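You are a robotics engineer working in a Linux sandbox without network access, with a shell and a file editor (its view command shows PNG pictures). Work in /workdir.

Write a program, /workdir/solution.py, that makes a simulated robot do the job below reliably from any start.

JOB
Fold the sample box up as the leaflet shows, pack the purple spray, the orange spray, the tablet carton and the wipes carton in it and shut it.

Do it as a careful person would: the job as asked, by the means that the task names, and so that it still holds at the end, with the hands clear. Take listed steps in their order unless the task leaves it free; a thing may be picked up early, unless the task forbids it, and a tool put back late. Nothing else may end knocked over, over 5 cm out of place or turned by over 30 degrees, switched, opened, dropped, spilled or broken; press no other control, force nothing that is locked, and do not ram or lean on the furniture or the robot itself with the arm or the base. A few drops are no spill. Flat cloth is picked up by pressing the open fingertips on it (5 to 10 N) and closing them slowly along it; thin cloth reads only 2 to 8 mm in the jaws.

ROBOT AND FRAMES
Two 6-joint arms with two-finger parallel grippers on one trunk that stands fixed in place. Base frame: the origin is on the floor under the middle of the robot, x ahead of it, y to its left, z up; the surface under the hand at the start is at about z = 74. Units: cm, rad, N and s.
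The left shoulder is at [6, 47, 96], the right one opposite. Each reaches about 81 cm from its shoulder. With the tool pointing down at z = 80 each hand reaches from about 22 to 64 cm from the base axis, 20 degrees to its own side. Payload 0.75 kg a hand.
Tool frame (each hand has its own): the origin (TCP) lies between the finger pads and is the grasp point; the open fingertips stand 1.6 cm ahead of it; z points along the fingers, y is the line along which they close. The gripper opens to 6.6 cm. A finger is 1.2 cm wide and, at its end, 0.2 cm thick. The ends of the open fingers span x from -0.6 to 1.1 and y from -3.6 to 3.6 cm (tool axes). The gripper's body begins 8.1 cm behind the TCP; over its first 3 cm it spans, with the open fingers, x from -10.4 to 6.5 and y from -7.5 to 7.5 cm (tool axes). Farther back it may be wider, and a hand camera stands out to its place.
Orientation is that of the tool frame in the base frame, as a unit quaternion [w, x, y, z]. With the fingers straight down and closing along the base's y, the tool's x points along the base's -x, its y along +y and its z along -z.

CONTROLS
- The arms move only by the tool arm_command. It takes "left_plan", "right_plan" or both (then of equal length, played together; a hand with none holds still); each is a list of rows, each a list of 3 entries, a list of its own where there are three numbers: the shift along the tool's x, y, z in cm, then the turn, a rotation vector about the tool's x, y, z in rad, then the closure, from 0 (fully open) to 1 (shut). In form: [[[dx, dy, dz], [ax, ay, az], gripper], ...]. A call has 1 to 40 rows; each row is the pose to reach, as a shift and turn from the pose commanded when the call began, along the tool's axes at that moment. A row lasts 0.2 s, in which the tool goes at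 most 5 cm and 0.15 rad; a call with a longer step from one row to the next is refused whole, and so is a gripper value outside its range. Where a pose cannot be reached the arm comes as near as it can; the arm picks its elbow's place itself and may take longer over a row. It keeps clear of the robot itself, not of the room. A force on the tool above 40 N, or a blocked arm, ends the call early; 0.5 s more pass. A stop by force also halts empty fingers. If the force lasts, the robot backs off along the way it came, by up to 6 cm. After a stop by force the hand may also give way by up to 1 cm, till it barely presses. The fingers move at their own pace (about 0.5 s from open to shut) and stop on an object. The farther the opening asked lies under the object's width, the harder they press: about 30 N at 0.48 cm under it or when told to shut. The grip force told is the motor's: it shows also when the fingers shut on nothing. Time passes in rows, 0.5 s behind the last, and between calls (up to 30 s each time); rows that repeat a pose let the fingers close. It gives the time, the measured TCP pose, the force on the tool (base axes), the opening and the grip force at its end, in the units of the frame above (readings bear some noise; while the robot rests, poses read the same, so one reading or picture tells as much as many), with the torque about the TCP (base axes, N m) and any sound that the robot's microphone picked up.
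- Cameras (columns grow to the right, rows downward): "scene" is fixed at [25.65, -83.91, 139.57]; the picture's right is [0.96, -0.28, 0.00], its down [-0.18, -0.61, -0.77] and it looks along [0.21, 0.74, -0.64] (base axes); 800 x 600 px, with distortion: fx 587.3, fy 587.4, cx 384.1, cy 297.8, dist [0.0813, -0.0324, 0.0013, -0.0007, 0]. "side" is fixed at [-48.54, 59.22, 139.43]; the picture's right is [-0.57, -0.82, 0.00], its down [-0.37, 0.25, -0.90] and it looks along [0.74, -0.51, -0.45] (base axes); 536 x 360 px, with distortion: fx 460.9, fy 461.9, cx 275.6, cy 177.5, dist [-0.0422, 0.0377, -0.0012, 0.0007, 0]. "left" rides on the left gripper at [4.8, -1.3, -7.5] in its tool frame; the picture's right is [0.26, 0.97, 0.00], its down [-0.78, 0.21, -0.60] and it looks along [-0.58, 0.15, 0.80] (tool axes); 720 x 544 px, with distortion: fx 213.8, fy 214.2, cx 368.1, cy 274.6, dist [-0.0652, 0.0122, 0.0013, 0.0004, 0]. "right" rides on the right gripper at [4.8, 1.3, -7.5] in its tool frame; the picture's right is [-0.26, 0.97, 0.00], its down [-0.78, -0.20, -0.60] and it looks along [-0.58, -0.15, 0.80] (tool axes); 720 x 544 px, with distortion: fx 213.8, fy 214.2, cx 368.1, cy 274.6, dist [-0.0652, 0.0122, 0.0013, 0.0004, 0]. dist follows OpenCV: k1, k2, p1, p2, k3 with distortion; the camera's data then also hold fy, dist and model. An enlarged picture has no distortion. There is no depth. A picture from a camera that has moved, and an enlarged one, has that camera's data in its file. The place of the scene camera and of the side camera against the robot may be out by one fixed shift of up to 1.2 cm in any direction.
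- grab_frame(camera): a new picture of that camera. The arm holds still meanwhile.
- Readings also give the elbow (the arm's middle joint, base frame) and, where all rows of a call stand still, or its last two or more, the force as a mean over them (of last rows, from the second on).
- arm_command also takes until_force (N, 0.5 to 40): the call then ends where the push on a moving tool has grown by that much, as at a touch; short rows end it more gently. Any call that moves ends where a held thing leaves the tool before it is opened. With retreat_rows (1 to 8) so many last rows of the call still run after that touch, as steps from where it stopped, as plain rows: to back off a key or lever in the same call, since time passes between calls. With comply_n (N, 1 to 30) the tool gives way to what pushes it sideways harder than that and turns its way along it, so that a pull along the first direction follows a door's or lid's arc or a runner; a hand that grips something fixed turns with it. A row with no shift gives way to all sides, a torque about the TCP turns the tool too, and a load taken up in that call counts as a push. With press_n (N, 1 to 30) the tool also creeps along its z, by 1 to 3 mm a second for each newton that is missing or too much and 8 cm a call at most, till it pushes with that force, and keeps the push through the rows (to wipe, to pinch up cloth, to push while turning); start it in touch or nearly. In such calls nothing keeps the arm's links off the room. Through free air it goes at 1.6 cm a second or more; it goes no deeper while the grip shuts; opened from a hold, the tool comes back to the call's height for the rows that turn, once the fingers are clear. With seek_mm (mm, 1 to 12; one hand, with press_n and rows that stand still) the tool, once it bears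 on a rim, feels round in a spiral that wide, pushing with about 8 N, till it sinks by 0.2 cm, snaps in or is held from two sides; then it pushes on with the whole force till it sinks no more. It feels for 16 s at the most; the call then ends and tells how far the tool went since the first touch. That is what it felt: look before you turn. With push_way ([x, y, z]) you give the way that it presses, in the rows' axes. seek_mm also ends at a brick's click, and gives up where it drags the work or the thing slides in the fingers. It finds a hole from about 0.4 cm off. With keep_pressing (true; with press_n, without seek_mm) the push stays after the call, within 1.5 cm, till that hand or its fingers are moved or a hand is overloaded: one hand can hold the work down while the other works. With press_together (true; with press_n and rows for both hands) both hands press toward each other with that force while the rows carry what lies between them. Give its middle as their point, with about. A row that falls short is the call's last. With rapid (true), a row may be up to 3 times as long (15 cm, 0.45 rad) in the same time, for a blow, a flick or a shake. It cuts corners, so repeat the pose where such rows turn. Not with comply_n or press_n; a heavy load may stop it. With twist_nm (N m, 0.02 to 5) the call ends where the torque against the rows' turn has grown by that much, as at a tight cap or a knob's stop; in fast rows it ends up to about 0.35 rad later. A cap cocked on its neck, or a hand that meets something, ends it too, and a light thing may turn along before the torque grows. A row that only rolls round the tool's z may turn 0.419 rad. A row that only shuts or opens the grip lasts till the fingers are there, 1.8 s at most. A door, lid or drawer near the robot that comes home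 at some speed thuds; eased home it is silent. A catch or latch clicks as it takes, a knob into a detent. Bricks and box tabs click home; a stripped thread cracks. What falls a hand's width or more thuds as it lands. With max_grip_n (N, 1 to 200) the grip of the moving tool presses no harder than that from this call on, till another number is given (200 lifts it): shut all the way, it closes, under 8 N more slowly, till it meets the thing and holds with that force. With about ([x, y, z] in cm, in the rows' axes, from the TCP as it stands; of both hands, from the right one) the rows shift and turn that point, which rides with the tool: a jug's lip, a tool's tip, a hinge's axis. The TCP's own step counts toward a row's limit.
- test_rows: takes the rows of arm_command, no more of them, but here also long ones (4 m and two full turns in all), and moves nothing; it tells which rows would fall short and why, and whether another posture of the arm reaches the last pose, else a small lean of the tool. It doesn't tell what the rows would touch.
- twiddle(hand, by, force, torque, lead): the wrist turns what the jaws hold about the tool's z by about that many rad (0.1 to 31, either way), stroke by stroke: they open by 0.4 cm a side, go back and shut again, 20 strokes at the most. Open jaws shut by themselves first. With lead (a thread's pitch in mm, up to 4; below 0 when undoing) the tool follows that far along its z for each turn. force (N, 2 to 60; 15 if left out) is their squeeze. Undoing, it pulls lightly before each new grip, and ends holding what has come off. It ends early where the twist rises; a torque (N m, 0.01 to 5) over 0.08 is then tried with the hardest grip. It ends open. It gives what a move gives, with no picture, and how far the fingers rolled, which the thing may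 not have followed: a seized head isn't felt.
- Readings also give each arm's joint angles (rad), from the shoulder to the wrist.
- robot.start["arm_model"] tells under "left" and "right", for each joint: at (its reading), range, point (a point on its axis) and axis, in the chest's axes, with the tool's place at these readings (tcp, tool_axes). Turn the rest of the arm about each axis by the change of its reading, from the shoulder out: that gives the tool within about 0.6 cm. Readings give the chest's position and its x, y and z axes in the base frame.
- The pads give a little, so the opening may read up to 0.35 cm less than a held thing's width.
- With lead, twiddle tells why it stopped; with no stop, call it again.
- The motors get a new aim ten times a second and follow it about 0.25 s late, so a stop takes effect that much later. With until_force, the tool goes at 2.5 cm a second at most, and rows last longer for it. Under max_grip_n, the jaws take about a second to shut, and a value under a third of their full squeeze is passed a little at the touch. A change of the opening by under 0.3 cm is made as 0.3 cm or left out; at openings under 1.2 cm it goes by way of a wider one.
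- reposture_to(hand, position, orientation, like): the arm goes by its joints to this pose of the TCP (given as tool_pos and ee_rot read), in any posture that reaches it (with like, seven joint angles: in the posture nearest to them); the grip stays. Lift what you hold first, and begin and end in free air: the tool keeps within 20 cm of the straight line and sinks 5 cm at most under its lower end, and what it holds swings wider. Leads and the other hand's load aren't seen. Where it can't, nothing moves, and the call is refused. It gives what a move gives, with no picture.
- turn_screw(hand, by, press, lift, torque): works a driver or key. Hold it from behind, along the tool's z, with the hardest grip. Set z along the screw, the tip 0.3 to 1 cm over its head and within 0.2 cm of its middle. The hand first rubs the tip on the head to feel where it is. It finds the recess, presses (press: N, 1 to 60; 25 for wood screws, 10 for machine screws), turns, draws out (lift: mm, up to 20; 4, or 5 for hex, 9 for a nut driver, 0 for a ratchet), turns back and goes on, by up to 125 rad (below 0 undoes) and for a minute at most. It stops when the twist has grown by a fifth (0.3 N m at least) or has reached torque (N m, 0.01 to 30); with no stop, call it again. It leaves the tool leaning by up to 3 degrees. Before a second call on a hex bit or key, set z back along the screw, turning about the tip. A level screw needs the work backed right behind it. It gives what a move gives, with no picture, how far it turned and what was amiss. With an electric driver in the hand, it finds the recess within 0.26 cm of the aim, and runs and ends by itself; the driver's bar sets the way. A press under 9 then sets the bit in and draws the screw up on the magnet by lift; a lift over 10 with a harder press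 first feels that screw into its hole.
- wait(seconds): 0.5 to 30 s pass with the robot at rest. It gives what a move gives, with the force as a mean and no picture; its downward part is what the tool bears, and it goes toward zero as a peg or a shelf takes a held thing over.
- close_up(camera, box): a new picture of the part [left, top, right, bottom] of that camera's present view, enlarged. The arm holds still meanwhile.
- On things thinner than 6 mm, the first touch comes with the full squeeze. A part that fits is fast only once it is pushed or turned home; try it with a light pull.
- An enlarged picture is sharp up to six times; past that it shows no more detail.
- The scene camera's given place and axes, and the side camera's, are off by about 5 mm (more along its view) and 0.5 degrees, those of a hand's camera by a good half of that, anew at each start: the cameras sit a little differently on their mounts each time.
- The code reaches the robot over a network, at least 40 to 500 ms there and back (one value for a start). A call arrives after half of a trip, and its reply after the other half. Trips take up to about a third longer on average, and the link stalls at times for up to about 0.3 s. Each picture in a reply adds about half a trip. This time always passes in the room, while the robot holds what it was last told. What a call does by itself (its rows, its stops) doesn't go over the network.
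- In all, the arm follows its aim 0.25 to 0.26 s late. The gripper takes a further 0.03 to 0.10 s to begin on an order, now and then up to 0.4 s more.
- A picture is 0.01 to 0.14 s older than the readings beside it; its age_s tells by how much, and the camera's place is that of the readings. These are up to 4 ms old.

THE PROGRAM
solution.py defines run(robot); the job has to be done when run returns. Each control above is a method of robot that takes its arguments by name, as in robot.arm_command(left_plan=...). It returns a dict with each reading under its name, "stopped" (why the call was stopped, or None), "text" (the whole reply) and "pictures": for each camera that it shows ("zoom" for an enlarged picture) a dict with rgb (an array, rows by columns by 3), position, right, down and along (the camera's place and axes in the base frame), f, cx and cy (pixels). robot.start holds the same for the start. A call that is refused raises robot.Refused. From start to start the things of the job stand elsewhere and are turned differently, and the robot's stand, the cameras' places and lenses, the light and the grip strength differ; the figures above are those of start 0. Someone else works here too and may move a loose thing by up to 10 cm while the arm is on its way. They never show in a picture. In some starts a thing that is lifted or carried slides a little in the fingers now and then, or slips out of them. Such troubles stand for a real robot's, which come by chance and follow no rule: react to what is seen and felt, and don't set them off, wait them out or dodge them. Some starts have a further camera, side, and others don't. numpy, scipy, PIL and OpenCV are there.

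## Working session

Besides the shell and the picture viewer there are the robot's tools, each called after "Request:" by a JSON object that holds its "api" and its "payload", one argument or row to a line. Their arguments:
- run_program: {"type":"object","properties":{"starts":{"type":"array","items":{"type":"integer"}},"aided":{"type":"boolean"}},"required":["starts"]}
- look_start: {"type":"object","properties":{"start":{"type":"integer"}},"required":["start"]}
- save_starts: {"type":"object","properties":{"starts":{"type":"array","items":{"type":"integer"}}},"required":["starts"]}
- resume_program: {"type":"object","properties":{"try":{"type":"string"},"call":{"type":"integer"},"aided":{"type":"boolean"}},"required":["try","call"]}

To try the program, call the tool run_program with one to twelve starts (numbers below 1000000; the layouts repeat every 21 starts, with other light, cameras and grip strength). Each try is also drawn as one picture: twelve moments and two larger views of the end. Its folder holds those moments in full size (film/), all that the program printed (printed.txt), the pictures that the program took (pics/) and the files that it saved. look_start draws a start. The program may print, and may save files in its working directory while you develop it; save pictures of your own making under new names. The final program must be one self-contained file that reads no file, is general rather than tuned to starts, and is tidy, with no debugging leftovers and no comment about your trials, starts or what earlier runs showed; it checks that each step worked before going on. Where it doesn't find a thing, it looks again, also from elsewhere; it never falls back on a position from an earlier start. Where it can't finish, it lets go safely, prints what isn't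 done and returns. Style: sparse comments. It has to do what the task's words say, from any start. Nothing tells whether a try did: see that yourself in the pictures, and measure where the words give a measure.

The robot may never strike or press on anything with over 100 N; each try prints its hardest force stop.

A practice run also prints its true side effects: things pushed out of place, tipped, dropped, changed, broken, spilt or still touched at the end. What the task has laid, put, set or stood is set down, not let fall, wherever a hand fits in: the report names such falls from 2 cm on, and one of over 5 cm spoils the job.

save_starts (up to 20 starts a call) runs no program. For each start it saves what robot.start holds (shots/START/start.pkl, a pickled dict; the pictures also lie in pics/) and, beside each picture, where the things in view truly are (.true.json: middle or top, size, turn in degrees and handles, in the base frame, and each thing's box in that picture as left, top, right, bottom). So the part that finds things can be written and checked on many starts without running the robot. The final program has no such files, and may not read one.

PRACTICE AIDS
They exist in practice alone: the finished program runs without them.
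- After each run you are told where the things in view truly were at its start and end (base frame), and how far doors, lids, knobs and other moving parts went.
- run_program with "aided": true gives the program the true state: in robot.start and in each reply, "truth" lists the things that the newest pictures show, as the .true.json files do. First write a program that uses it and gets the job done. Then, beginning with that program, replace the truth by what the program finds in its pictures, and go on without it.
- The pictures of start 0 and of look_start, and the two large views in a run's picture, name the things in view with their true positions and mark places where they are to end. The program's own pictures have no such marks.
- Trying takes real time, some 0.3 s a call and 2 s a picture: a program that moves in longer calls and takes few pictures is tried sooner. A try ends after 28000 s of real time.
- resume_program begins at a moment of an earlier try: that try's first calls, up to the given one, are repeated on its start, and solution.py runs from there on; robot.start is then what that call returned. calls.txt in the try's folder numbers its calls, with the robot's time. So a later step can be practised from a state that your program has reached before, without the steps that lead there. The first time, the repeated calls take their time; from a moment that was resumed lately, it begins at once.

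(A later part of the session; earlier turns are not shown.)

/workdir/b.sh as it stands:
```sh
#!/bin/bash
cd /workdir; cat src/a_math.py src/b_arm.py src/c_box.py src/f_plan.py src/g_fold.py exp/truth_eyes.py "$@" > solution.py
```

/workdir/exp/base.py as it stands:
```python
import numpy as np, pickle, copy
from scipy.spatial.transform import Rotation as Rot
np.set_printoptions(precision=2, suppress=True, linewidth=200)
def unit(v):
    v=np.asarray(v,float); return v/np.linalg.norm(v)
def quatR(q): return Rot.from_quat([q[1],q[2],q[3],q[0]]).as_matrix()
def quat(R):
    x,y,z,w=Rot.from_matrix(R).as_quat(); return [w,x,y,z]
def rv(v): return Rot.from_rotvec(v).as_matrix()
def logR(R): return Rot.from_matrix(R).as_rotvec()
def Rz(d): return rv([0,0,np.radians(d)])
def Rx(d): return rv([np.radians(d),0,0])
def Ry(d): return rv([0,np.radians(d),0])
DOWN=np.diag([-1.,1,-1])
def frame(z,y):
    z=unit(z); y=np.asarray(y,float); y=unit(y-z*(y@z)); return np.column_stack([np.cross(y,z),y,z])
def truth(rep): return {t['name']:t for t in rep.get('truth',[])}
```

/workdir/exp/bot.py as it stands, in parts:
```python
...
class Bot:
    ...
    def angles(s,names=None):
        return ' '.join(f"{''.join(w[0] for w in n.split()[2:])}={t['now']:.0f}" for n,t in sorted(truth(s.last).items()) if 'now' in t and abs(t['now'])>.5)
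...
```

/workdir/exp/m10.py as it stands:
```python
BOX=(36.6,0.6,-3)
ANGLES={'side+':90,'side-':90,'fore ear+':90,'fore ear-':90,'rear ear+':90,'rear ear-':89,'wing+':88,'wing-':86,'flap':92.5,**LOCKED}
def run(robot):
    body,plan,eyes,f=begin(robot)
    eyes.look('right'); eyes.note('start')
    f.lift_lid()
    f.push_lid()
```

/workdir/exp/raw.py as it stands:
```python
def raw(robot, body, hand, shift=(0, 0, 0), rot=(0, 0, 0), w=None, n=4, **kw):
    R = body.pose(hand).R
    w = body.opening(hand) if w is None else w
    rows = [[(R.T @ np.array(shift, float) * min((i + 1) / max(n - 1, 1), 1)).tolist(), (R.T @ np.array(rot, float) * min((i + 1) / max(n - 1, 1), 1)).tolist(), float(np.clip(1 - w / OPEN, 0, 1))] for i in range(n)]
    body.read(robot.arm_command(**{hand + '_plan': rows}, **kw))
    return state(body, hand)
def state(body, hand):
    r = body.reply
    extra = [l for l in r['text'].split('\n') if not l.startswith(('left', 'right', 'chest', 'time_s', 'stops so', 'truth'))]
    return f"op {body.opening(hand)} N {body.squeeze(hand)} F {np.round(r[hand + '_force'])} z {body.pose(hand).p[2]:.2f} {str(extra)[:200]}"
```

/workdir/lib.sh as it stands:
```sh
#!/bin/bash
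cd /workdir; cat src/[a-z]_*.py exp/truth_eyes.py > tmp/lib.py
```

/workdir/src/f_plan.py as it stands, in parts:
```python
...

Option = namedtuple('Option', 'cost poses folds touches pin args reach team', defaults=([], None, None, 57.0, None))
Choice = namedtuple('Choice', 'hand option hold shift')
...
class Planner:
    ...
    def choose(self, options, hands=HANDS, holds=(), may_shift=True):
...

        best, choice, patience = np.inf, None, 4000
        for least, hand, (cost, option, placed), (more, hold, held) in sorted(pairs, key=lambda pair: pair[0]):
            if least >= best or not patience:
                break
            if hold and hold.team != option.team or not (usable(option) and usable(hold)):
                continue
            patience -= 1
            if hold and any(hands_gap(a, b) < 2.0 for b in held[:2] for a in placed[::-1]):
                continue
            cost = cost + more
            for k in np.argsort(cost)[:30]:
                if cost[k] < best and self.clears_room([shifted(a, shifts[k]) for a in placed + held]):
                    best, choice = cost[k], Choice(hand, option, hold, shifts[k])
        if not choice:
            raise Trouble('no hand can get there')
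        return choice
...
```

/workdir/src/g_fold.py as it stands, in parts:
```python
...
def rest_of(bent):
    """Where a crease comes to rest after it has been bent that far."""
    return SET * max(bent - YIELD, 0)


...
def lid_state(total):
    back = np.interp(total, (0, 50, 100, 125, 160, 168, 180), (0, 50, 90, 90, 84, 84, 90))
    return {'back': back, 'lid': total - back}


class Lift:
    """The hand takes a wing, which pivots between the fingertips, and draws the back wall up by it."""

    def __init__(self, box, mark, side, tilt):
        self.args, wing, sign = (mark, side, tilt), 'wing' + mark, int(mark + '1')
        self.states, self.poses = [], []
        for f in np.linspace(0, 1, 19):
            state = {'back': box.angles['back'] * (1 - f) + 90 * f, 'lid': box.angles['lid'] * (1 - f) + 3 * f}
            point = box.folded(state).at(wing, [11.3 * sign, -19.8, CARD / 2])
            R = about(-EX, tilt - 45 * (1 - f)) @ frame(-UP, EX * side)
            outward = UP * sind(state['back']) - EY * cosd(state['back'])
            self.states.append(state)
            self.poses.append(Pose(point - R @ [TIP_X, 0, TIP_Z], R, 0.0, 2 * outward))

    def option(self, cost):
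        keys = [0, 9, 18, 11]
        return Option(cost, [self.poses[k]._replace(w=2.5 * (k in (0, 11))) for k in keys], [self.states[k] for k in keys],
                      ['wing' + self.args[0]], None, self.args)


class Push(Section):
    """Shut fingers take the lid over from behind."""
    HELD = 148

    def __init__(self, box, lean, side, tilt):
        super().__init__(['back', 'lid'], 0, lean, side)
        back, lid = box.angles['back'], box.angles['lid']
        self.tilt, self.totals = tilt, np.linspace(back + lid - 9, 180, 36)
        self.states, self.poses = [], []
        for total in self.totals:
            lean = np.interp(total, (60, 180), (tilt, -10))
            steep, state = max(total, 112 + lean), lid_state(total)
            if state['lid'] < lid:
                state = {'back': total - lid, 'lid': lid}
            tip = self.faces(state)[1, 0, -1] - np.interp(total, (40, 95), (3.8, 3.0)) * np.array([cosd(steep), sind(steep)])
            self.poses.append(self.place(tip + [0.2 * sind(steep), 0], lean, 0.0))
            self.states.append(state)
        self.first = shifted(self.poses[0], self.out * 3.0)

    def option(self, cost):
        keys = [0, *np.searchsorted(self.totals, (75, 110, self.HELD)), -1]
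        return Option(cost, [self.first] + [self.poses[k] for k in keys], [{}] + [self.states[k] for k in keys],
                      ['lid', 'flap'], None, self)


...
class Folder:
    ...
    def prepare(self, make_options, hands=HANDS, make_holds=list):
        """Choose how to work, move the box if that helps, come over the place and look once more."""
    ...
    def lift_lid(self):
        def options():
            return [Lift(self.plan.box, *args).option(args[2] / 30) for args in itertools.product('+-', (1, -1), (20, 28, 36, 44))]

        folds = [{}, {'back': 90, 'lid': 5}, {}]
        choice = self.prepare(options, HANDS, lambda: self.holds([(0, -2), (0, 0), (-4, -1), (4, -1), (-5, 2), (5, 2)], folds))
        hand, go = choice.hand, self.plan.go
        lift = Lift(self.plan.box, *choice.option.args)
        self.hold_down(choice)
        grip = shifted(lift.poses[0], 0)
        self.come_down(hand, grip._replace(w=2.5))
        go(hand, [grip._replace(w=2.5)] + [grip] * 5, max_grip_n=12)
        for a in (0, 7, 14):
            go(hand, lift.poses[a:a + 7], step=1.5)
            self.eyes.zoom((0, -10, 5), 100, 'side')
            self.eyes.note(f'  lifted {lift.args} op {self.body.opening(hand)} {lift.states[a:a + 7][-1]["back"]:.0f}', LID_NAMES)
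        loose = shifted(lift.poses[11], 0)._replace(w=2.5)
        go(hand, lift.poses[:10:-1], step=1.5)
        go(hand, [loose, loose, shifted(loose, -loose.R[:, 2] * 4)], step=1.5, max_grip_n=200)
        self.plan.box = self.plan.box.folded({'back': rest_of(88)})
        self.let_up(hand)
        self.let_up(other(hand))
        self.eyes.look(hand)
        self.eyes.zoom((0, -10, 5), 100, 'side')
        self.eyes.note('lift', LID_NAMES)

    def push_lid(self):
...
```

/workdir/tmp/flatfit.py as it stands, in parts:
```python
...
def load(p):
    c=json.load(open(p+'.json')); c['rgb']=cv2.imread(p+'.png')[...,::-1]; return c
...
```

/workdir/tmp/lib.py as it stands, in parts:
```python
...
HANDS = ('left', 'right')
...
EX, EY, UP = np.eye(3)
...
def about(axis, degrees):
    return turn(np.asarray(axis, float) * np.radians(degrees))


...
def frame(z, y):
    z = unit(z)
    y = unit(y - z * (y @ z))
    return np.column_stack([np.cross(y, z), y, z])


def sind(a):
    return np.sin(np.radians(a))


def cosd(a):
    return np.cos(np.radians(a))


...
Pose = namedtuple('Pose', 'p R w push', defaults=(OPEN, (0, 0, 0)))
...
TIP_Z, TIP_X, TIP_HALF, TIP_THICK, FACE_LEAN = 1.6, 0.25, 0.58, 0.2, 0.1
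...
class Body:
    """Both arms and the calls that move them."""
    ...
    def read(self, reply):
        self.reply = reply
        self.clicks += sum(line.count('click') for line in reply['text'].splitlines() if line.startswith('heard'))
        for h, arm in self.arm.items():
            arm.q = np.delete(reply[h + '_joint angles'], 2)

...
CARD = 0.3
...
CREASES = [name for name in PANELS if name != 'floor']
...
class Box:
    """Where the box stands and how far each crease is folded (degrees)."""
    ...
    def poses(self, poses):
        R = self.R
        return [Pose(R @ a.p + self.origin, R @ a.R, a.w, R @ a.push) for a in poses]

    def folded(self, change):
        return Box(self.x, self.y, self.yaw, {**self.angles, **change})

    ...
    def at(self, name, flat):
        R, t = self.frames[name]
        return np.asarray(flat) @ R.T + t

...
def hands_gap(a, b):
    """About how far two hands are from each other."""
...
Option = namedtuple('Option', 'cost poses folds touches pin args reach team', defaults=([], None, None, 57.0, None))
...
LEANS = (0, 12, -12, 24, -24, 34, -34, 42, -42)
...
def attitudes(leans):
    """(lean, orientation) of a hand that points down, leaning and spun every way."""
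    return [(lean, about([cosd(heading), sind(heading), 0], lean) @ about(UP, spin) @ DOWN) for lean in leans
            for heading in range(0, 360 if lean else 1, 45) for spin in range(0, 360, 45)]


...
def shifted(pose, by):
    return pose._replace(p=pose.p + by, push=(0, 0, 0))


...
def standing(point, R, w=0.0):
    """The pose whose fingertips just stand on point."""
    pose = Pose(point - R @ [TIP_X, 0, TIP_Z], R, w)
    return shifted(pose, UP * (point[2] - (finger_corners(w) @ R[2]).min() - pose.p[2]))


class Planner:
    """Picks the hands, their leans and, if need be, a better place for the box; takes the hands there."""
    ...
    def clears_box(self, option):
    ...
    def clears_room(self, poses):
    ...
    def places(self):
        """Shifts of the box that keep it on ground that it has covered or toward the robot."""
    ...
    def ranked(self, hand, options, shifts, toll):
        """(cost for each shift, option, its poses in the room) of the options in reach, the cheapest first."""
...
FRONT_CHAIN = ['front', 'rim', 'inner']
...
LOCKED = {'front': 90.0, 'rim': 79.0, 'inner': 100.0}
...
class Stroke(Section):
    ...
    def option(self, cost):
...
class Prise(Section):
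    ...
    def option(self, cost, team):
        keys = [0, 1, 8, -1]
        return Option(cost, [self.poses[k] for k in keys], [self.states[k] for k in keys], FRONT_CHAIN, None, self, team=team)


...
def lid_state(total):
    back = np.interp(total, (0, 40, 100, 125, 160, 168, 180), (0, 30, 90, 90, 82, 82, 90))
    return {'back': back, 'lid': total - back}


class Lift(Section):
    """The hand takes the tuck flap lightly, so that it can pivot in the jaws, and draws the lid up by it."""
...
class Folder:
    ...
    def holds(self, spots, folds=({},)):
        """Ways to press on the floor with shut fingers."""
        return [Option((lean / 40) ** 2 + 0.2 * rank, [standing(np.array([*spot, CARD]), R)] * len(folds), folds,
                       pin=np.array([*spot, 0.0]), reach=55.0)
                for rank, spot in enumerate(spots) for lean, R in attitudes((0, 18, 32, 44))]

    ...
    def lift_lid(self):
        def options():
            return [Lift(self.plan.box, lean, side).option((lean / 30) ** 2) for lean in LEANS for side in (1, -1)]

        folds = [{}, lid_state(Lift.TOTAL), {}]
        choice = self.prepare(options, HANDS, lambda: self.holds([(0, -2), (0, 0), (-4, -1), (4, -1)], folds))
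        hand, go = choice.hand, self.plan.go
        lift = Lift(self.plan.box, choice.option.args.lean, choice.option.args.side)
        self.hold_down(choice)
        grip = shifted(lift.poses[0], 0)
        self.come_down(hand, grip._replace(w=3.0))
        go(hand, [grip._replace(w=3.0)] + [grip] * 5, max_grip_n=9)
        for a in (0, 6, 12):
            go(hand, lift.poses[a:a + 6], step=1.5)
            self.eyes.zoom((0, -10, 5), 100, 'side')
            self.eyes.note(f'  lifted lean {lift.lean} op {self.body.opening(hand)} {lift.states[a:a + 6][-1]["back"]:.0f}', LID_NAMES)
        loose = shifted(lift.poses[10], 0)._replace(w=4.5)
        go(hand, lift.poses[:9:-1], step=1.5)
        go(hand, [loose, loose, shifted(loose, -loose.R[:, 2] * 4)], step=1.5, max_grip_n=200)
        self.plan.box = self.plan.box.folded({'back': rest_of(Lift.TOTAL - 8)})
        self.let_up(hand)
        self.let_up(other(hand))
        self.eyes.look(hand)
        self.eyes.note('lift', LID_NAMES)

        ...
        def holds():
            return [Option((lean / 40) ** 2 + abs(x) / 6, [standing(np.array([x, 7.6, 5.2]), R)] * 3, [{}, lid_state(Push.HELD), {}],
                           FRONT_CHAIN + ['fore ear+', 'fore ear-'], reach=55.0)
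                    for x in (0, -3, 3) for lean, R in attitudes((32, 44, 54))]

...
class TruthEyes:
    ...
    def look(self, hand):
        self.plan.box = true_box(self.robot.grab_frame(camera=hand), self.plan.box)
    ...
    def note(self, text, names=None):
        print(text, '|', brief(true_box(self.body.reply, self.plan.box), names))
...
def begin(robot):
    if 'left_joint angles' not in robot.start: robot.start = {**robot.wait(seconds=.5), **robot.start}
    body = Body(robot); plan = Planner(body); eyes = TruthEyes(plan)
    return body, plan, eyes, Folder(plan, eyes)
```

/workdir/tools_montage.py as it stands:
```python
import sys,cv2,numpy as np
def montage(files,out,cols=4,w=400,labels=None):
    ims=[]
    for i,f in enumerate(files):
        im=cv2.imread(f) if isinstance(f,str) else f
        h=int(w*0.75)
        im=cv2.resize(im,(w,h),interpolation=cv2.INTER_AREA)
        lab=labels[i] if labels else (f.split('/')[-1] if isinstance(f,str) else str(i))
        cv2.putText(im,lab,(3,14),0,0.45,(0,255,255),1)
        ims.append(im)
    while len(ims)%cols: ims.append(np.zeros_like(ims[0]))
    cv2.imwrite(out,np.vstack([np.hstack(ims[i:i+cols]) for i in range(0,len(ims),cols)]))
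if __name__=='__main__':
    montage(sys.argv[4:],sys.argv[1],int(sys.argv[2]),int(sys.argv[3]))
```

View /workdir/start0/pics/000_scene.png

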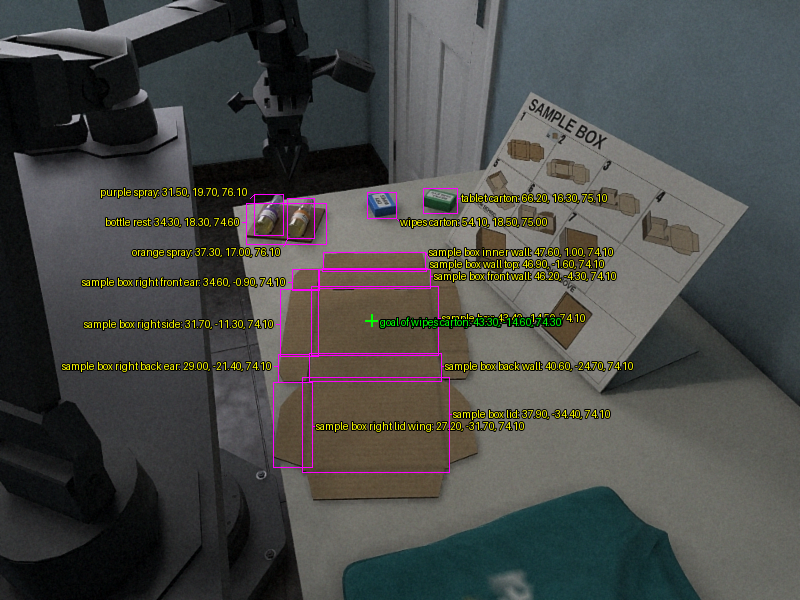

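```bash
cd /workdir; ./lib.sh; cat > tmp/t2.py <<'E'
exec(open('/workdir/tmp/lib.py').read())
import pickle
class Rb:
    start=pickle.load(open('/workdir/shots/9/start.pkl','rb'))
body=Body(Rb); plan=Planner(body); f=Folder(plan,None)
plan.home=Box(38.3,-8.9,-4); plan.table_edge=22
A={n:90. for n in CREASES}; A.update(LOCKED); A.update(back=0.,lid=0.,flap=92.5)
plan.box=Box(36.6,0.6,-3,A)
opts=[Lift(plan.box, *args).option(args[2] / 30) for args in itertools.product('+-', (1, -1), (0,10,20, 28, 36, 44))]
sh=plan.places()
for c,o,pl in plan.ranked('right',opts,sh,0): print(o.args,plan.clears_box(o),round(c[0],1),round(c.min(),1),sh[c.argmin()],np.isfinite(c).sum())
H=f.holds([(0, -2), (0, 0), (-4, -1), (4, -1), (-5, 2), (5, 2)], [{}, {'back': 90, 'lid': 5}, {}])
r=plan.ranked('left',H,sh,0); ok=[(c,o,pl) for c,o,pl in r if plan.clears_box(o)]; print(len(H),len(r),len(ok))
for c,o,pl in plan.ranked('right',opts,sh,0):
    if plan.clears_box(o): print(o.args,[round(max(min(hands_gap(a,b) for b in h[:2]) for _,_,h in ok[:150]),1) for a in pl])
E
python3 tmp/t2.py
```

```text
('+', 1, 0) False inf 0.0 [ -9. -12.   0.] 66
('+', -1, 0) False inf 0.0 [ -9. -12.   0.] 64
('-', 1, 0) False inf 0.0 [  1.5 -12.    0. ] 56
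('-', -1, 0) False inf 0.0 [ 3. -2.  0.] 56
('+', 1, 10) False inf 0.3 [ -9. -12.   0.] 45
('+', -1, 10) False inf 0.3 [ -9. -12.   0.] 44
('-', 1, 10) False inf 0.3 [  1.5 -12.    0. ] 54
('-', -1, 10) False 0.8 0.3 [  0. -12.   0.] 60
('+', 1, 20) False inf 0.7 [ -9. -12.   0.] 29
('+', -1, 20) False inf 0.7 [ -9. -12.   0.] 26
('-', 1, 20) False inf 0.7 [ 10.5 -12.    0. ] 45
('-', -1, 20) False inf 0.7 [ 10.5 -12.    0. ] 44
('+', -1, 28) False inf 1.0 [ -9. -12.   0.] 16
('+', 1, 28) False inf 1.0 [ -7.5 -12.    0. ] 18
('-', 1, 28) False inf 1.0 [  9. -12.   0.] 31
('-', -1, 28) False inf 1.0 [  9. -12.   0.] 32
('+', 1, 36) False inf 1.4 [ -9. -12.   0.] 10
('-', 1, 36) False inf 1.4 [  7.5 -12.    0. ] 30
('-', -1, 36) True inf 1.4 [  6. -12.   0.] 29
('+', -1, 36) True inf 1.5 [ -9. -12.   0.] 9
('-', 1, 44) True inf 1.5 [  3. -12.   0.] 22
('-', -1, 44) True inf 1.6 [  1.5 -12.    0. ] 21
('+', 1, 44) True inf 2.2 [ -9. -12.   0.] 5
('+', -1, 44) True inf 2.3 [ -9. -12.   0.] 4
1200 714 93
('-', -1, 36) [np.float64(15.7), np.float64(15.7), np.float64(6.2), np.float64(1.2), np.float64(6.0), np.float64(6.0)]
('+', -1, 36) [np.float64(15.7), np.float64(15.7), np.float64(6.2), np.float64(1.2), np.float64(6.0), np.float64(6.0)]
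('-', 1, 44) [np.float64(15.7), np.float64(15.6), np.float64(6.5), np.float64(1.1), np.float64(5.2), np.float64(5.2)]
('-', -1, 44) [np.float64(14.5), np.float64(14.6), np.float64(5.8), np.float64(1.0), np.float64(4.7), np.float64(4.7)]
('+', 1, 44) [np.float64(15.7), np.float64(15.6), np.float64(6.5), np.float64(1.1), np.float64(5.2), np.float64(5.2)]
('+', -1, 44) [np.float64(14.5), np.float64(14.6), np.float64(5.8), np.float64(1.0), np.float64(4.7), np.float64(4.7)]
```

```bash
cd /workdir; python3 - <<'E'
import re
s=open('src/g_fold.py').read()
old=s[s.index('class Lift:'):s.index('class Push(Section):')]
new='''class Lift:
    """The hand takes a wing, which pivots between the fingertips, and draws the back wall up by it."""

    def __init__(self, box, mark, side, top, tilt):
        self.args, wing, sign = (mark, side, top, tilt), 'wing' + mark, int(mark + '1')
        self.states, self.poses = [], []
        for f in np.linspace(0, 1, 19):
            state = {'back': box.angles['back'] * (1 - f) + top * f, 'lid': box.angles['lid'] * (1 - f) + 3 * f}
            point = box.folded(state).at(wing, [11.3 * sign, -19.8, CARD / 2])
            R = about(-EX, tilt * f - 10 * (1 - f)) @ frame(-UP, EX * side)
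            outward = UP * sind(state['back']) - EY * cosd(state['back'])
            self.states.append(state)
            self.poses.append(Pose(point - R @ [TIP_X, 0, TIP_Z], R, 0.0, 2 * outward))

    def option(self, cost):
        keys = [0, 9, 18, 10]
        return Option(cost, [self.poses[k]._replace(w=2.5 * (k in (0, 10))) for k in keys], [self.states[k] for k in keys],
                      ['wing' + self.args[0]], None, self.args, team=self.args[2])


'''
s=s.replace(old,new)
old=s[s.index("            return [Lift(self.plan.box, *args).option(args[2] / 30)"):s.index("        hand, go = choice.hand, self.plan.go\n        lift = Lift")]
new='''            return [Lift(self.plan.box, mark, side, top, top - less).option((90 - top) / 10 + (top - less) / 30)
                    for mark, side, top, less in itertools.product('+-', (1, -1), (88, 78, 68), (62, 54, 46))]

        def holds():
            return [hold._replace(team=top) for top in (88, 78, 68)
                    for hold in self.holds([(0, -2), (-5, -1), (5, -1), (-5.5, 2), (5.5, 2)], [{}, {'back': top, 'lid': 5}, {}])]

        choice = self.prepare(options, HANDS, holds)
'''
s=s.replace(old,new)
s=s.replace("loose = shifted(lift.poses[11], 0)._replace(w=2.5)","loose = shifted(lift.poses[10], 0)._replace(w=2.5)").replace("lift.poses[:10:-1]","lift.poses[:9:-1]").replace("{'back': rest_of(88)}","{'back': rest_of(lift.args[2])}")
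open('src/g_fold.py','w').write(s)
E
./b.sh exp/raw.py exp/m10.py; time python3 mock.py 9 2>&1 | tail -30; tail -n +690 runs/053_start9/calls.txt | head -20 | cut -c1-150
```

```text
start | (38.3,-8.9,-4) flap=92 fore ear+=90 rear ear+=90 wing+=88
  lifted ('-', -1, 68, 14) op 0.0 23 | (36.6,0.6,-3) back=0 lid=0 flap=92 rear ear+=90 rear ear-=89 wing+=88 wing-=86
  lifted ('-', -1, 68, 14) op 0.0 49 | (36.6,0.6,-3) back=0 lid=0 flap=92 rear ear+=90 rear ear-=89 wing+=88 wing-=86
  lifted ('-', -1, 68, 14) op 0.0 68 | (36.6,0.6,-3) back=0 lid=0 flap=92 rear ear+=90 rear ear-=89 wing+=88 wing-=86
lift | (36.6,0.6,-3) back=33 lid=0 flap=92 rear ear+=90 rear ear-=89 wing+=88 wing-=86
before | (29.1,-5.4,-3) back=33 lid=0 flap=92 rear ear+=90 rear ear-=89 wing+=88 wing-=86
  held 46 -24 -65 | (29.1,-5.4,-3) back=33 lid=0 flap=92 rear ear+=90 rear ear-=89 wing+=88 wing-=86
  held 73 -24 -65 | (29.1,-5.4,-3) back=33 lid=0 flap=92 rear ear+=90 rear ear-=89 wing+=88 wing-=86
  held 100 -24 -65 | (29.1,-5.4,-3) back=33 lid=0 flap=92 rear ear+=90 rear ear-=89 wing+=88 wing-=86
  held 122 -24 -65 | (29.1,-5.4,-3) back=33 lid=0 flap=92 rear ear+=90 rear ear-=89 wing+=88 wing-=86
  held 144 -24 -65 | (29.1,-5.4,-3) back=33 lid=0 flap=92 rear ear+=90 rear ear-=89 wing+=88 wing-=86
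  153 F [0 0 0] 0 | (29.1,-5.4,-3) back=33 lid=0 flap=92 rear ear+=90 rear ear-=89 wing+=88 wing-=86
  162 F [0 0 0] 0 | (29.1,-5.4,-3) back=33 lid=0 flap=92 rear ear+=90 rear ear-=89 wing+=88 wing-=86
  171 F [0 0 0] 0 | (29.1,-5.4,-3) back=33 lid=0 flap=92 rear ear+=90 rear ear-=89 wing+=88 wing-=86
  180 F [0 0 0] 0 | (29.1,-5.4,-3) back=33 lid=0 flap=92 rear ear+=90 rear ear-=89 wing+=88 wing-=86
  pressed 0 | (29.1,-5.4,-3) back=33 lid=0 flap=92 rear ear+=90 rear ear-=89 wing+=88 wing-=86
lid | (29.1,-5.4,-3) back=90 lid=90 flap=92 rear ear+=90 rear ear-=89 wing+=88 wing-=86
mock ok 111.40000000000002 45
690 902.6 s test_rows
691 906.6 s arm_command
692 906.7 s test_rows
693 910.5 s arm_command
694 910.6 s test_rows
695 911.8 s arm_command
696 911.9 s test_rows
697 914.1 s arm_command
698 914.2 s grab_frame
699 916.1 s reposture_to
700 916.2 s test_rows
701 923.8 s arm_command
702 923.9 s test_rows
703 926.3 s arm_command
704 927.1 s reposture_to
705 927.2 s test_rows
706 932.4 s arm_command
707 932.5 s test_rows
708 934.6 s arm_command
709 935.5 s reposture_to
real	0m5.745s
user	0m5.824s
sys	0m0.066s
```

Request:
{"api": "resume_program", "payload": {
  "try": "053_start9",
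  "call": 697,
  "aided": true
}}

```text
start 9: the program crashed; ended at 976 s after 58 calls; force stops 0; side effects: none; picture: runs/054_start9/film.png
truly, at the start (base frame, cm): sample box middle [38.3, -8.9, 74.1], turned 176.0 degrees; purple spray middle [27.6, 26.2, 76.1], turned -92.0 degrees; sample box inside top [38.3, -9.1, 74.3], turned 176.0 degrees; orange spray middle [27.4, 19.8, 76.1], turned -92.0 degrees; tablet carton middle [50.3, 14.1, 75.1], turned 4.0 degrees; wipes carton middle [51.7, 25.2, 75.0], turned 37.0 degrees; bottle rest middle [27.4, 23.0, 74.6], turned -92.0 degrees; sample box right side middle [26.3, -8.1, 74.1], turned to 0.0 degrees (shut 90.0, open 0.0); sample box right front ear middle [27.0, 2.6, 74.1], turned to -0.0 degrees (shut 90.0, open 0.0); sample box inner wall middle [39.4, 7.0, 74.1], turned to 0.0 degrees (shut 90.0, open 0.0); sample box right back ear middle [25.6, -18.6, 74.1], turned to 0.0 degrees (shut 90.0, open 0.0); sample box front wall middle [39.0, 1.6, 74.1], turned to -0.0 degrees (shut 90.0, open 0.0); sample box wall top middle [39.2, 4.4, 74.1], turned to -0.0 degrees (shut 90.0, open 0.0); sample box back wall middle [37.6, -19.5, 74.1], turned to -0.0 degrees (shut 90.0, open 0.0); sample box left side middle [50.3, -9.7, 74.1], turned to 0.0 degrees (shut 90.0, open 0.0); sample box right lid wing middle [25.9, -29.1, 74.1], turned to 0.0 degrees (shut 90.0, open 0.0)
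truly, at the end (base frame, cm): sample box middle [29.4, -4.9, 74.1], turned 180.0 degrees; purple spray middle [27.6, 26.2, 76.1], turned -92.0 degrees; sample box inside top [29.4, -5.1, 74.3], turned 180.0 degrees; orange spray middle [27.4, 19.8, 76.1], turned -92.0 degrees; tablet carton middle [50.3, 14.1, 75.1], turned 4.0 degrees; wipes carton middle [51.7, 25.2, 75.0], turned 37.0 degrees; sample box wall top middle [29.5, 2.9, 79.0], turned to 79.3 degrees (shut 90.0, open 0.0); sample box inner wall middle [29.5, 2.6, 76.7], turned to 99.7 degrees (shut 90.0, open 0.0); sample box front wall middle [29.5, 3.3, 76.6], turned to 89.5 degrees (shut 90.0, open 0.0); sample box right side middle [19.8, -4.9, 76.6], turned to 90.1 degrees (shut 90.0, open 0.0); sample box right back ear middle [22.5, -12.8, 76.5], turned to 89.1 degrees (shut 90.0, open 0.0); sample box left side middle [39.2, -4.9, 76.6], turned to 88.7 degrees (shut 90.0, open 0.0); sample box right front ear middle [22.7, 2.9, 76.5], turned to 89.6 degrees (shut 90.0, open 0.0); sample box left back ear middle [36.4, -12.7, 76.6], turned to 90.1 degrees (shut 90.0, open 0.0); sample box left front ear middle [36.2, 2.9, 76.6], turned to 89.6 degrees (shut 90.0, open 0.0); sample box back wall middle [29.4, -15.3, 75.0], turned to 20.5 degrees (shut 90.0, open 0.0)
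truly, parts that move: sample box right side turns from 90 (shut) to 0 (open) degrees: 0 at the start, 0 to 90.1 on the way, 90.1 at the end; sample box right front ear turns from 90 (shut) to 0 (open) degrees: -0 at the start, -0 to 89.6 on the way, 89.6 at the end; sample box inner wall turns from 90 (shut) to 0 (open) degrees: 0 at the start, 0 to 99.7 on the way, 99.7 at the end; sample box right back ear turns from 90 (shut) to 0 (open) degrees: 0 at the start, 0 to 169.2 on the way, 89.1 at the end; sample box front wall turns from 90 (shut) to 0 (open) degrees: -0 at the start, -0 to 89.5 on the way, 89.5 at the end; sample box wall top turns from 90 (shut) to 0 (open) degrees: -0 at the start, -0 to 79.3 on the way, 79.3 at the end; sample box back wall turns from 90 (shut) to 0 (open) degrees: -0 at the start, -0 to 20.8 on the way, 20.5 at the end; sample box left side turns from 90 (shut) to 0 (open) degrees: 0 at the start, 0 to 89.3 on the way, 88.7 at the end
start | (36.6,0.6,-3) front=90 rim=79 inner=100 flap=92 side+=89 side-=90 fore ear+=90 fore ear-=90 rear ear+=90 rear ear-=89 wing+=88 wing-=86
  lifted ('-', -1, 68, 14) op 0.22 23 | (36.6,0.6,-3) back=0 lid=1 flap=92 rear ear+=90 rear ear-=89 wing+=88 wing-=88
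  lifted ('-', -1, 68, 14) op 0.22 49 | (36.6,0.6,-3) back=0 lid=2 flap=92 rear ear+=90 rear ear-=89 wing+=88 wing-=89
  lifted ('-', -1, 68, 14) op 0.22 68 | (36.6,0.6,-3) back=0 lid=2 flap=92 rear ear+=90 rear ear-=89 wing+=88 wing-=90
lift | (36.6,0.6,-3) back=33 lid=-1 flap=92 rear ear+=90 rear ear-=89 wing+=88 wing-=86
Traceback (most recent call last):
  File "solution.py", line 1197, in run
    f.push_lid()
    ~~~~~~~~~~^^
  File "solution.py", line 1120, in push_lid
    choice = self.prepare(options, HANDS, holds)
  File "solution.py", line 831, in prepare
    choice = self.plan.choose(make_options(), hands, make_holds())
  File "solution.py", line 573, in choose
    raise Trouble('no hand can get there')
<run_path>.Trouble: no hand can get there
```

```bash
cd /workdir; ls runs/054_start9/pics runs/054_start9/film; python3 tools_montage.py tmp/m.png 2 600 $(ls runs/054_start9/pics/*zoom*.png | tail -4)
```

```text
runs/054_start9/film:
00_808s.png
01_808s.png
02_851s.png
03_851s.png
04_851s.png
05_896s.png
06_896s.png
07_945s.png
08_945s.png
09_945s.png
10_976s.png
11_976s.png

runs/054_start9/pics:
752_right.json
752_right.png
764_right.json
764_right.png
775_side.json
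775_side.png
776_zoom.json
776_zoom.png
780_side.json
780_side.png
781_zoom.json
781_zoom.png
784_side.json
784_side.png
785_zoom.json
785_zoom.png
794_right.json
794_right.png
795_side.json
795_side.png
796_zoom.json
796_zoom.png
803_right.json
803_right.png
810_right.json
810_right.png
```

View /workdir/tmp/m.png

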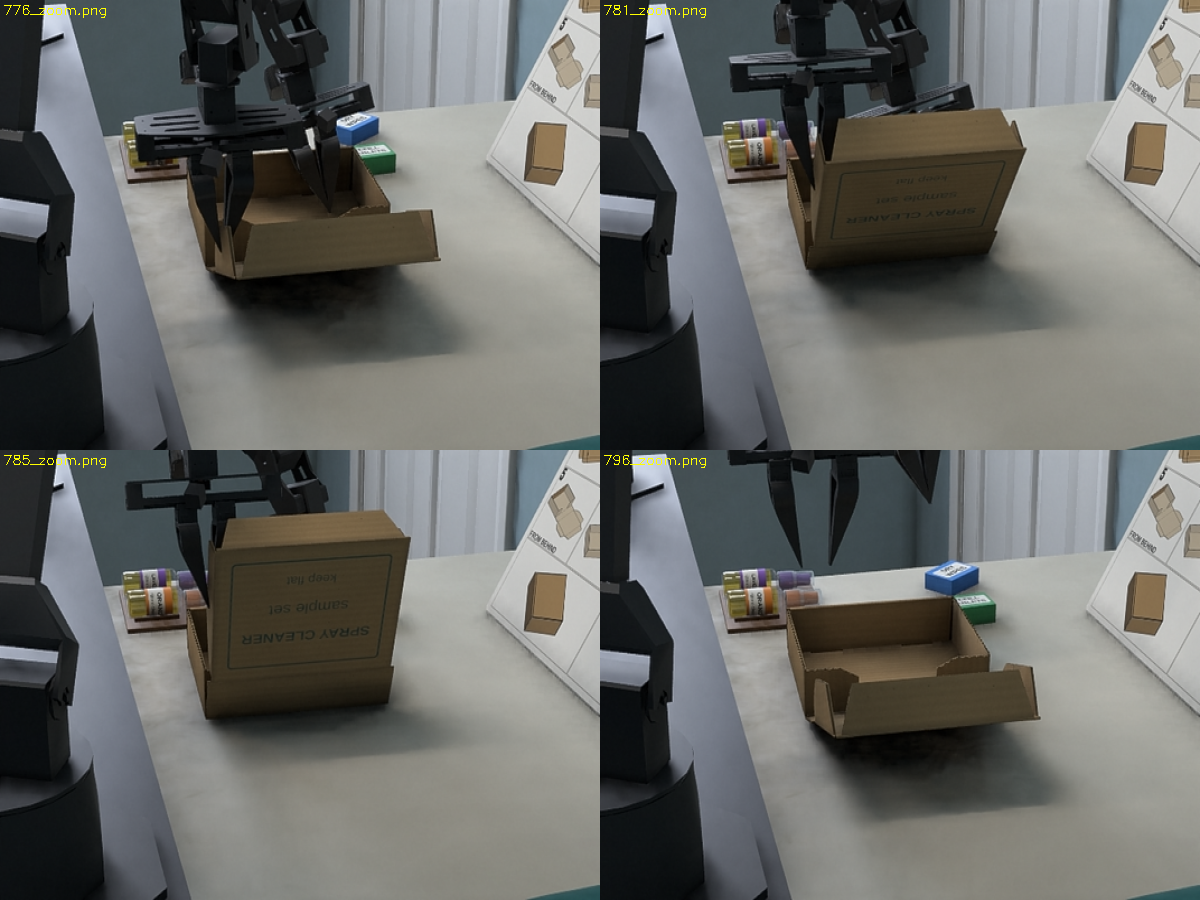

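```bash
cd /workdir; ./lib.sh; cat > tmp/t3.py <<'E'
exec(open('/workdir/tmp/lib.py').read())
import pickle
class Rb:
    start=pickle.load(open('/workdir/shots/9/start.pkl','rb'))
body=Body(Rb); plan=Planner(body); f=Folder(plan,None)
plan.home=Box(38.3,-8.9,-4); plan.table_edge=22
for back in (20,33):
  A={n:90. for n in CREASES}; A.update(LOCKED); A.update(back=back,lid=0.,flap=92.5)
  plan.box=Box(36.6,0.6,-3,A)
  opts=[Push(plan.box, lean, side, tilt).option((lean / 30) ** 2 + (tilt + 65) / 20) for lean in LEANS[:7] for side in (1, -1) for tilt in (-65, -55, -45)]
  sh=plan.places()
  print(back,len(sh))
  for c,o,pl in plan.ranked('right',opts,sh,0)[:12]: print(o.args.lean,o.args.side,o.args.tilt,plan.clears_box(o),plan.clears_room(pl),round(c[0],1),round(c.min(),1),sh[c.argmin()],np.isfinite(c).sum())
  H=[Option((lean / 40) ** 2 + abs(x) / 6, [standing(np.array([x, 7.6, 5.2]), R)] * 3, [{}, lid_state(Push.HELD), {}],
                           FRONT_CHAIN + ['fore ear+', 'fore ear-'], reach=55.0)
                    for x in (0, -3, 3) for lean, R in attitudes((32, 44, 54))]
  r=plan.ranked('left',H,sh,0); ok=[(c,o,pl) for c,o,pl in r if plan.clears_box(o)]; print(len(H),len(r),len(ok), sum(np.isfinite(c[0]) for c,o,pl in ok))
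  for c,o,pl in plan.ranked('right',opts,sh,0)[:12]:
    if plan.clears_box(o): print(o.args.lean,o.args.side,o.args.tilt,[float(round(max(min(hands_gap(a,b) for b in h[:2]) for _,_,h in ok[:150]),1)) for a in pl])
E
python3 tmp/t3.py
```

```text
20 112
0 -1 -65 False True inf 0.0 [ -9. -12.   0.] 81
12 -1 -65 False True 2.6 0.2 [  7.5 -12.    0. ] 53
-12 -1 -65 False True inf 0.2 [ -9. -12.   0.] 64
0 -1 -55 False True inf 0.5 [ -9. -12.   0.] 81
-24 -1 -65 False True inf 0.6 [ -9. -12.   0.] 42
12 -1 -55 False True 2.3 0.7 [  6. -12.   0.] 70
-12 -1 -55 False True inf 0.7 [ -9. -12.   0.] 64
0 -1 -45 True True inf 1.0 [ -9. -12.   0.] 81
-24 -1 -55 False True inf 1.1 [ -9. -12.   0.] 42
12 -1 -45 False True 3.0 1.2 [  3. -12.   0.] 74
-12 -1 -45 False True inf 1.2 [ -9. -12.   0.] 64
-34 -1 -65 False True inf 1.3 [ -9. -12.   0.] 28
576 403 146 125
0 -1 -45 [31.9, 36.1, 33.4, 18.2, 10.9, 4.4, 0.4, 2.7]
33 112
0 -1 -65 True True inf 0.0 [ -9. -12.   0.] 77
12 -1 -65 True True 2.9 0.2 [  7.5 -12.    0. ] 49
-12 -1 -65 True True inf 0.2 [ -9. -12.   0.] 58
0 -1 -55 True True inf 0.5 [ -9. -12.   0.] 77
-24 -1 -65 True True inf 0.6 [ -9. -12.   0.] 41
12 -1 -55 True True 2.5 0.7 [  6. -12.   0.] 67
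-12 -1 -55 True True inf 0.7 [ -9. -12.   0.] 58
0 -1 -45 True True inf 1.0 [ -9. -12.   0.] 77
-24 -1 -55 True True inf 1.1 [ -9. -12.   0.] 41
12 -1 -45 True True 3.3 1.2 [  3. -12.   0.] 70
-12 -1 -45 True True inf 1.2 [ -9. -12.   0.] 58
-34 -1 -65 False True inf 1.3 [ -9. -12.   0.] 28
576 400 143 122
0 -1 -65 [32.2, 31.0, 28.6, 17.6, 10.4, 4.9, 0.2, 2.7]
12 -1 -65 [31.8, 30.9, 28.5, 17.6, 10.4, 5.0, 1.1, 2.9]
-12 -1 -65 [31.8, 30.8, 28.4, 17.6, 10.4, 5.0, 0.9, 2.3]
0 -1 -55 [29.6, 30.0, 27.5, 18.3, 10.4, 4.6, 0.2, 2.7]
-24 -1 -65 [30.8, 29.6, 27.2, 17.6, 10.4, 5.1, 2.4, 2.5]
12 -1 -55 [29.4, 30.0, 27.5, 18.4, 10.4, 4.5, 1.1, 2.9]
-12 -1 -55 [29.4, 30.0, 27.5, 18.4, 10.4, 4.6, 0.9, 2.3]
0 -1 -45 [32.7, 33.3, 30.5, 18.7, 10.4, 4.0, 0.2, 2.7]
-24 -1 -55 [28.6, 29.5, 27.1, 18.2, 10.4, 4.6, 2.4, 2.5]
12 -1 -45 [32.5, 33.3, 30.6, 18.6, 10.4, 4.2, 1.1, 2.9]
-12 -1 -45 [32.4, 33.3, 30.6, 18.6, 10.4, 4.2, 0.9, 2.3]
```

```bash
cd /workdir; python3 - <<'E'
s=open('src/f_plan.py').read()
s=s.replace("'cost poses folds touches pin args reach team', defaults=([], None, None, 57.0, None))","'cost poses folds touches pin args reach team held',\n                    defaults=([], None, None, 57.0, None, None))")
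s=s.replace("for b in held[:2] for a in placed[::-1]):","for b in held[:2] for a in placed[:option.held][::-1]):")
open('src/f_plan.py','w').write(s)
s=open('src/g_fold.py').read()
s=s.replace("lean = np.interp(total, (60, 180), (tilt, -10))","lean = np.interp(total, (50, 110), (tilt, -32))")
s=s.replace("['lid', 'flap'], None, self)","['lid', 'flap'], None, self, held=-2)")
s=s.replace("back = np.interp(total, (0, 50, 100, 125, 160, 168, 180), (0, 50, 90, 90, 84, 84, 90))","back = np.interp(total, (0, 50, 100, 125, 155, 168, 180), (0, 50, 90, 90, 82, 82, 90))")
open('src/g_fold.py','w').write(s)
E
cat > exp/m11.py <<'E'
BOX=(36.6,0.6,-3)
ANGLES={'side+':90,'side-':90,'fore ear+':90,'fore ear-':90,'rear ear+':90,'rear ear-':89,'wing+':88,'wing-':86,'flap':92.5,'back':20.5,**LOCKED}
def run(robot):
    body,plan,eyes,f=begin(robot)
    eyes.look('right'); eyes.note('start')
    f.push_lid()
E
./b.sh exp/raw.py exp/m11.py; python3 mock.py 9 2>&1 | tail -14; tail -n +786 runs/054_start9/calls.txt | head -12 | cut -c1-150
```

```text
start | (38.3,-8.9,-4) flap=92 fore ear+=90 rear ear+=90 wing+=88
before | (36.6,0.6,-3) back=20 lid=0 flap=92 rear ear+=90 rear ear-=89 wing+=88 wing-=86
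  held 36 0 -45 | (36.6,0.6,-3) back=20 lid=0 flap=92 rear ear+=90 rear ear-=89 wing+=88 wing-=86
  held 64 0 -45 | (36.6,0.6,-3) back=20 lid=0 flap=92 rear ear+=90 rear ear-=89 wing+=88 wing-=86
  held 93 0 -45 | (36.6,0.6,-3) back=20 lid=0 flap=92 rear ear+=90 rear ear-=89 wing+=88 wing-=86
  held 122 0 -45 | (36.6,0.6,-3) back=20 lid=0 flap=92 rear ear+=90 rear ear-=89 wing+=88 wing-=86
  held 146 0 -45 | (36.6,0.6,-3) back=20 lid=0 flap=92 rear ear+=90 rear ear-=89 wing+=88 wing-=86
  156 F [0 0 0] 0 | (36.6,0.6,-3) back=20 lid=0 flap=92 rear ear+=90 rear ear-=89 wing+=88 wing-=86
  166 F [0 0 0] 0 | (36.6,0.6,-3) back=20 lid=0 flap=92 rear ear+=90 rear ear-=89 wing+=88 wing-=86
  175 F [0 0 0] 0 | (36.6,0.6,-3) back=20 lid=0 flap=92 rear ear+=90 rear ear-=89 wing+=88 wing-=86
  180 F [0 0 0] 0 | (36.6,0.6,-3) back=20 lid=0 flap=92 rear ear+=90 rear ear-=89 wing+=88 wing-=86
  pressed 0 | (36.6,0.6,-3) back=20 lid=0 flap=92 rear ear+=90 rear ear-=89 wing+=88 wing-=86
lid | (36.6,0.6,-3) back=90 lid=90 flap=92 rear ear+=90 rear ear-=89 wing+=88 wing-=86
mock ok 46.6 21
```

```bash
cd /workdir; awk '$1>=786 && $1<=797' runs/054_start9/calls.txt; head -3 runs/054_start9/calls.txt; python3 -c "
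import json;print(json.load(open('runs/054_start9/pics/796_zoom.json')).keys())"
```

```text
1 1.3 s reposture_to
2 1.4 s test_rows
3 3.2 s arm_command
dict_keys(['position', 'right', 'down', 'along', 'f', 'cx', 'cy', 'age_s'])
```

```bash
cd /workdir; wc -l runs/054_start9/calls.txt runs/053_start9/calls.txt; tail -n 32 runs/054_start9/calls.txt | tr '\n' ';'
```

```text
  755 runs/054_start9/calls.txt
  784 runs/053_start9/calls.txt
 1539 total
724 945.0 s arm_command;725 945.1 s grab_frame;726 945.3 s close_up;727 945.4 s test_rows;728 947.0 s arm_command;729 947.1 s grab_frame;730 947.3 s close_up;731 947.4 s test_rows;732 949.8 s arm_command;733 949.9 s test_rows;734 951.7 s arm_command;735 951.8 s test_rows;736 953.0 s arm_command;737 953.1 s test_rows;738 956.5 s arm_command;739 956.6 s grab_frame;740 956.8 s grab_frame;741 956.9 s close_up;742 959.6 s reposture_to;743 959.7 s test_rows;744 963.9 s arm_command;745 964.7 s reposture_to;746 964.8 s test_rows;747 967.0 s arm_command;748 967.1 s grab_frame;749 967.3 s test_rows;750 969.7 s arm_command;751 969.8 s test_rows;752 973.0 s arm_command;753 973.1 s test_rows;754 975.5 s arm_command;755 975.6 s grab_frame;
```

Request:
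{"api": "resume_program", "payload": {
  "try": "054_start9",
  "call": 738,
  "aided": true
}}

```text
start 9: the program crashed; ended at 1001 s after 59 calls; force stops 1, the hardest at 40 N; side effects: sample box lid is still touched; picture: runs/055_start9/film.png
truly, at the start (base frame, cm): sample box middle [38.3, -8.9, 74.1], turned 176.0 degrees; purple spray middle [27.6, 26.2, 76.1], turned -92.0 degrees; sample box inside top [38.3, -9.1, 74.3], turned 176.0 degrees; orange spray middle [27.4, 19.8, 76.1], turned -92.0 degrees; tablet carton middle [50.3, 14.1, 75.1], turned 4.0 degrees; wipes carton middle [51.7, 25.2, 75.0], turned 37.0 degrees; bottle rest middle [27.4, 23.0, 74.6], turned -92.0 degrees; sample box right side middle [26.3, -8.1, 74.1], turned to 0.0 degrees (shut 90.0, open 0.0); sample box right front ear middle [27.0, 2.6, 74.1], turned to -0.0 degrees (shut 90.0, open 0.0); sample box inner wall middle [39.4, 7.0, 74.1], turned to 0.0 degrees (shut 90.0, open 0.0); sample box right back ear middle [25.6, -18.6, 74.1], turned to 0.0 degrees (shut 90.0, open 0.0); sample box front wall middle [39.0, 1.6, 74.1], turned to -0.0 degrees (shut 90.0, open 0.0); sample box wall top middle [39.2, 4.4, 74.1], turned to -0.0 degrees (shut 90.0, open 0.0); sample box back wall middle [37.6, -19.5, 74.1], turned to -0.0 degrees (shut 90.0, open 0.0); sample box left side middle [50.3, -9.7, 74.1], turned to 0.0 degrees (shut 90.0, open 0.0); sample box right lid wing middle [25.9, -29.1, 74.1], turned to 0.0 degrees (shut 90.0, open 0.0)
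truly, at the end (base frame, cm): sample box middle [38.6, 6.1, 74.1], turned 177.0 degrees; purple spray middle [27.6, 26.2, 76.1], turned -92.0 degrees; sample box inside top [38.6, 5.9, 74.3], turned 177.0 degrees; orange spray middle [27.4, 19.8, 76.1], turned -92.0 degrees; tablet carton middle [50.6, 15.6, 75.1], turned -10.0 degrees; wipes carton middle [51.7, 25.2, 75.0], turned 37.0 degrees; sample box lid middle [38.5, 5.4, 81.0], turned to 74.1 degrees (shut 90.0, open 0.0); sample box lid flap middle [39.0, 13.2, 81.1], turned to 92.2 degrees (shut 90.0, open 0.0); sample box wall top middle [39.0, 13.9, 79.0], turned to 86.8 degrees (shut 90.0, open 0.0); sample box front wall middle [39.0, 14.3, 76.6], turned to 89.4 degrees (shut 90.0, open 0.0); sample box inner wall middle [39.0, 13.6, 76.6], turned to 92.4 degrees (shut 90.0, open 0.0); sample box left lid wing middle [47.8, 5.6, 79.3], turned to 87.8 degrees (shut 90.0, open 0.0); sample box right lid wing middle [29.3, 6.7, 79.3], turned to 87.9 degrees (shut 90.0, open 0.0); sample box left side middle [48.2, 5.5, 76.6], turned to 89.0 degrees (shut 90.0, open 0.0); sample box back wall middle [38.1, -2.0, 76.6], turned to 90.5 degrees (shut 90.0, open 0.0); sample box right side middle [28.9, 6.6, 76.6], turned to 90.1 degrees (shut 90.0, open 0.0)
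truly, parts that move: sample box right side turns from 90 (shut) to 0 (open) degrees: 0 at the start, 0 to 90.1 on the way, 90.1 at the end; sample box right front ear turns from 90 (shut) to 0 (open) degrees: -0 at the start, -0 to 89.6 on the way, 89.6 at the end; sample box inner wall turns from 90 (shut) to 0 (open) degrees: 0 at the start, 0 to 99.7 on the way, 92.4 at the end; sample box right back ear turns from 90 (shut) to 0 (open) degrees: 0 at the start, 0 to 89.3 on the way, 89.2 at the end; sample box front wall turns from 90 (shut) to 0 (open) degrees: -0 at the start, -0 to 90 on the way, 89.4 at the end; sample box wall top turns from 90 (shut) to 0 (open) degrees: -0 at the start, -0 to 86.8 on the way, 86.8 at the end; sample box back wall turns from 90 (shut) to 0 (open) degrees: -0 at the start, -0 to 90.5 on the way, 90.5 at the end; sample box left side turns from 90 (shut) to 0 (open) degrees: 0 at the start, 0 to 89 on the way, 89 at the end
start | (36.6,0.6,-3) front=90 rim=79 inner=100 back=20 flap=92 side+=89 side-=90 fore ear+=90 fore ear-=90 rear ear+=90 rear ear-=89 wing+=88 wing-=86
before | (36.6,0.6,-3) back=20 lid=-1 flap=92 rear ear+=90 rear ear-=89 wing+=88 wing-=86
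  held 35 0 -45 | (36.6,0.6,-3) back=20 lid=1 flap=92 rear ear+=90 rear ear-=89 wing+=88 wing-=86
  held 64 0 -45 | (36.6,0.6,-3) back=20 lid=7 flap=92 rear ear+=90 rear ear-=89 wing+=88 wing-=86
  held 93 0 -45 | (36.6,0.6,-3) back=20 lid=9 flap=92 rear ear+=90 rear ear-=89 wing+=88 wing-=86
  held 122 0 -45 | (36.6,0.6,-3) back=20 lid=30 flap=92 rear ear+=90 rear ear-=89 wing+=88 wing-=86
  held 146 0 -45 | (36.6,0.6,-3) back=20 lid=53 flap=92 rear ear+=90 rear ear-=89 wing+=88 wing-=88
  156 F [-10. -14.   4.] 0 | (36.6,0.8,-3) back=90 lid=63 flap=92 rear ear+=90 rear ear-=89 wing+=88 wing-=88
  165 F [-10. -15.   6.] 0 | (36.6,0.9,-3) back=90 lid=74 flap=92 rear ear+=90 rear ear-=89 wing+=88 wing-=88
  175 F [-10. -17.  15.] 0 | (37.1,2.3,-3) back=90 lid=74 flap=92 rear ear+=90 rear ear-=89 wing+=88 wing-=88
  180 F [-13. -21.  18.] 0 | (37.9,4.2,-3) back=90 lid=74 flap=92 rear ear+=90 rear ear-=89 wing+=88 wing-=88
Traceback (most recent call last):
  File "solution.py", line 1197, in run
    f.push_lid()
    ~~~~~~~~~~^^
  File "solution.py", line 1139, in push_lid
    go(hand, [push.poses[-1]._replace(push=-UP * 15)] * 2)
    ~~^^^^^^^^^^^^^^^^^^^^^^^^^^^^^^^^^^^^^^^^^^^^^^^^^^^^
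  File "solution.py", line 579, in go
    self.body.move({hand: self.box.poses(poses)}, **options)
    ~~~~~~~~~~~~~~^^^^^^^^^^^^^^^^^^^^^^^^^^^^^^^^^^^^^^^^^^
  File "solution.py", line 231, in move
    self.send({h: aims[h][:n] for h in ways}, options)
    ~~~~~~~~~^^^^^^^^^^^^^^^^^^^^^^^^^^^^^^^^^^^^^^^^^
  File "solution.py", line 254, in send
    raise Stopped(f"a move was stopped: {self.reply['stopped']}")
<run_path>.Stopped: a move was stopped: stopped in row 4 (right hand): the force on the tool passed its limit at 40 N (the readings are from after the stop); the commanded pose is now the measured one
```

```bash
cd /workdir; python3 tools_montage.py tmp/m.png 3 480 $(ls runs/055_start9/pics/*zoom*.png | tail -9)
```

```text
(no output)
```

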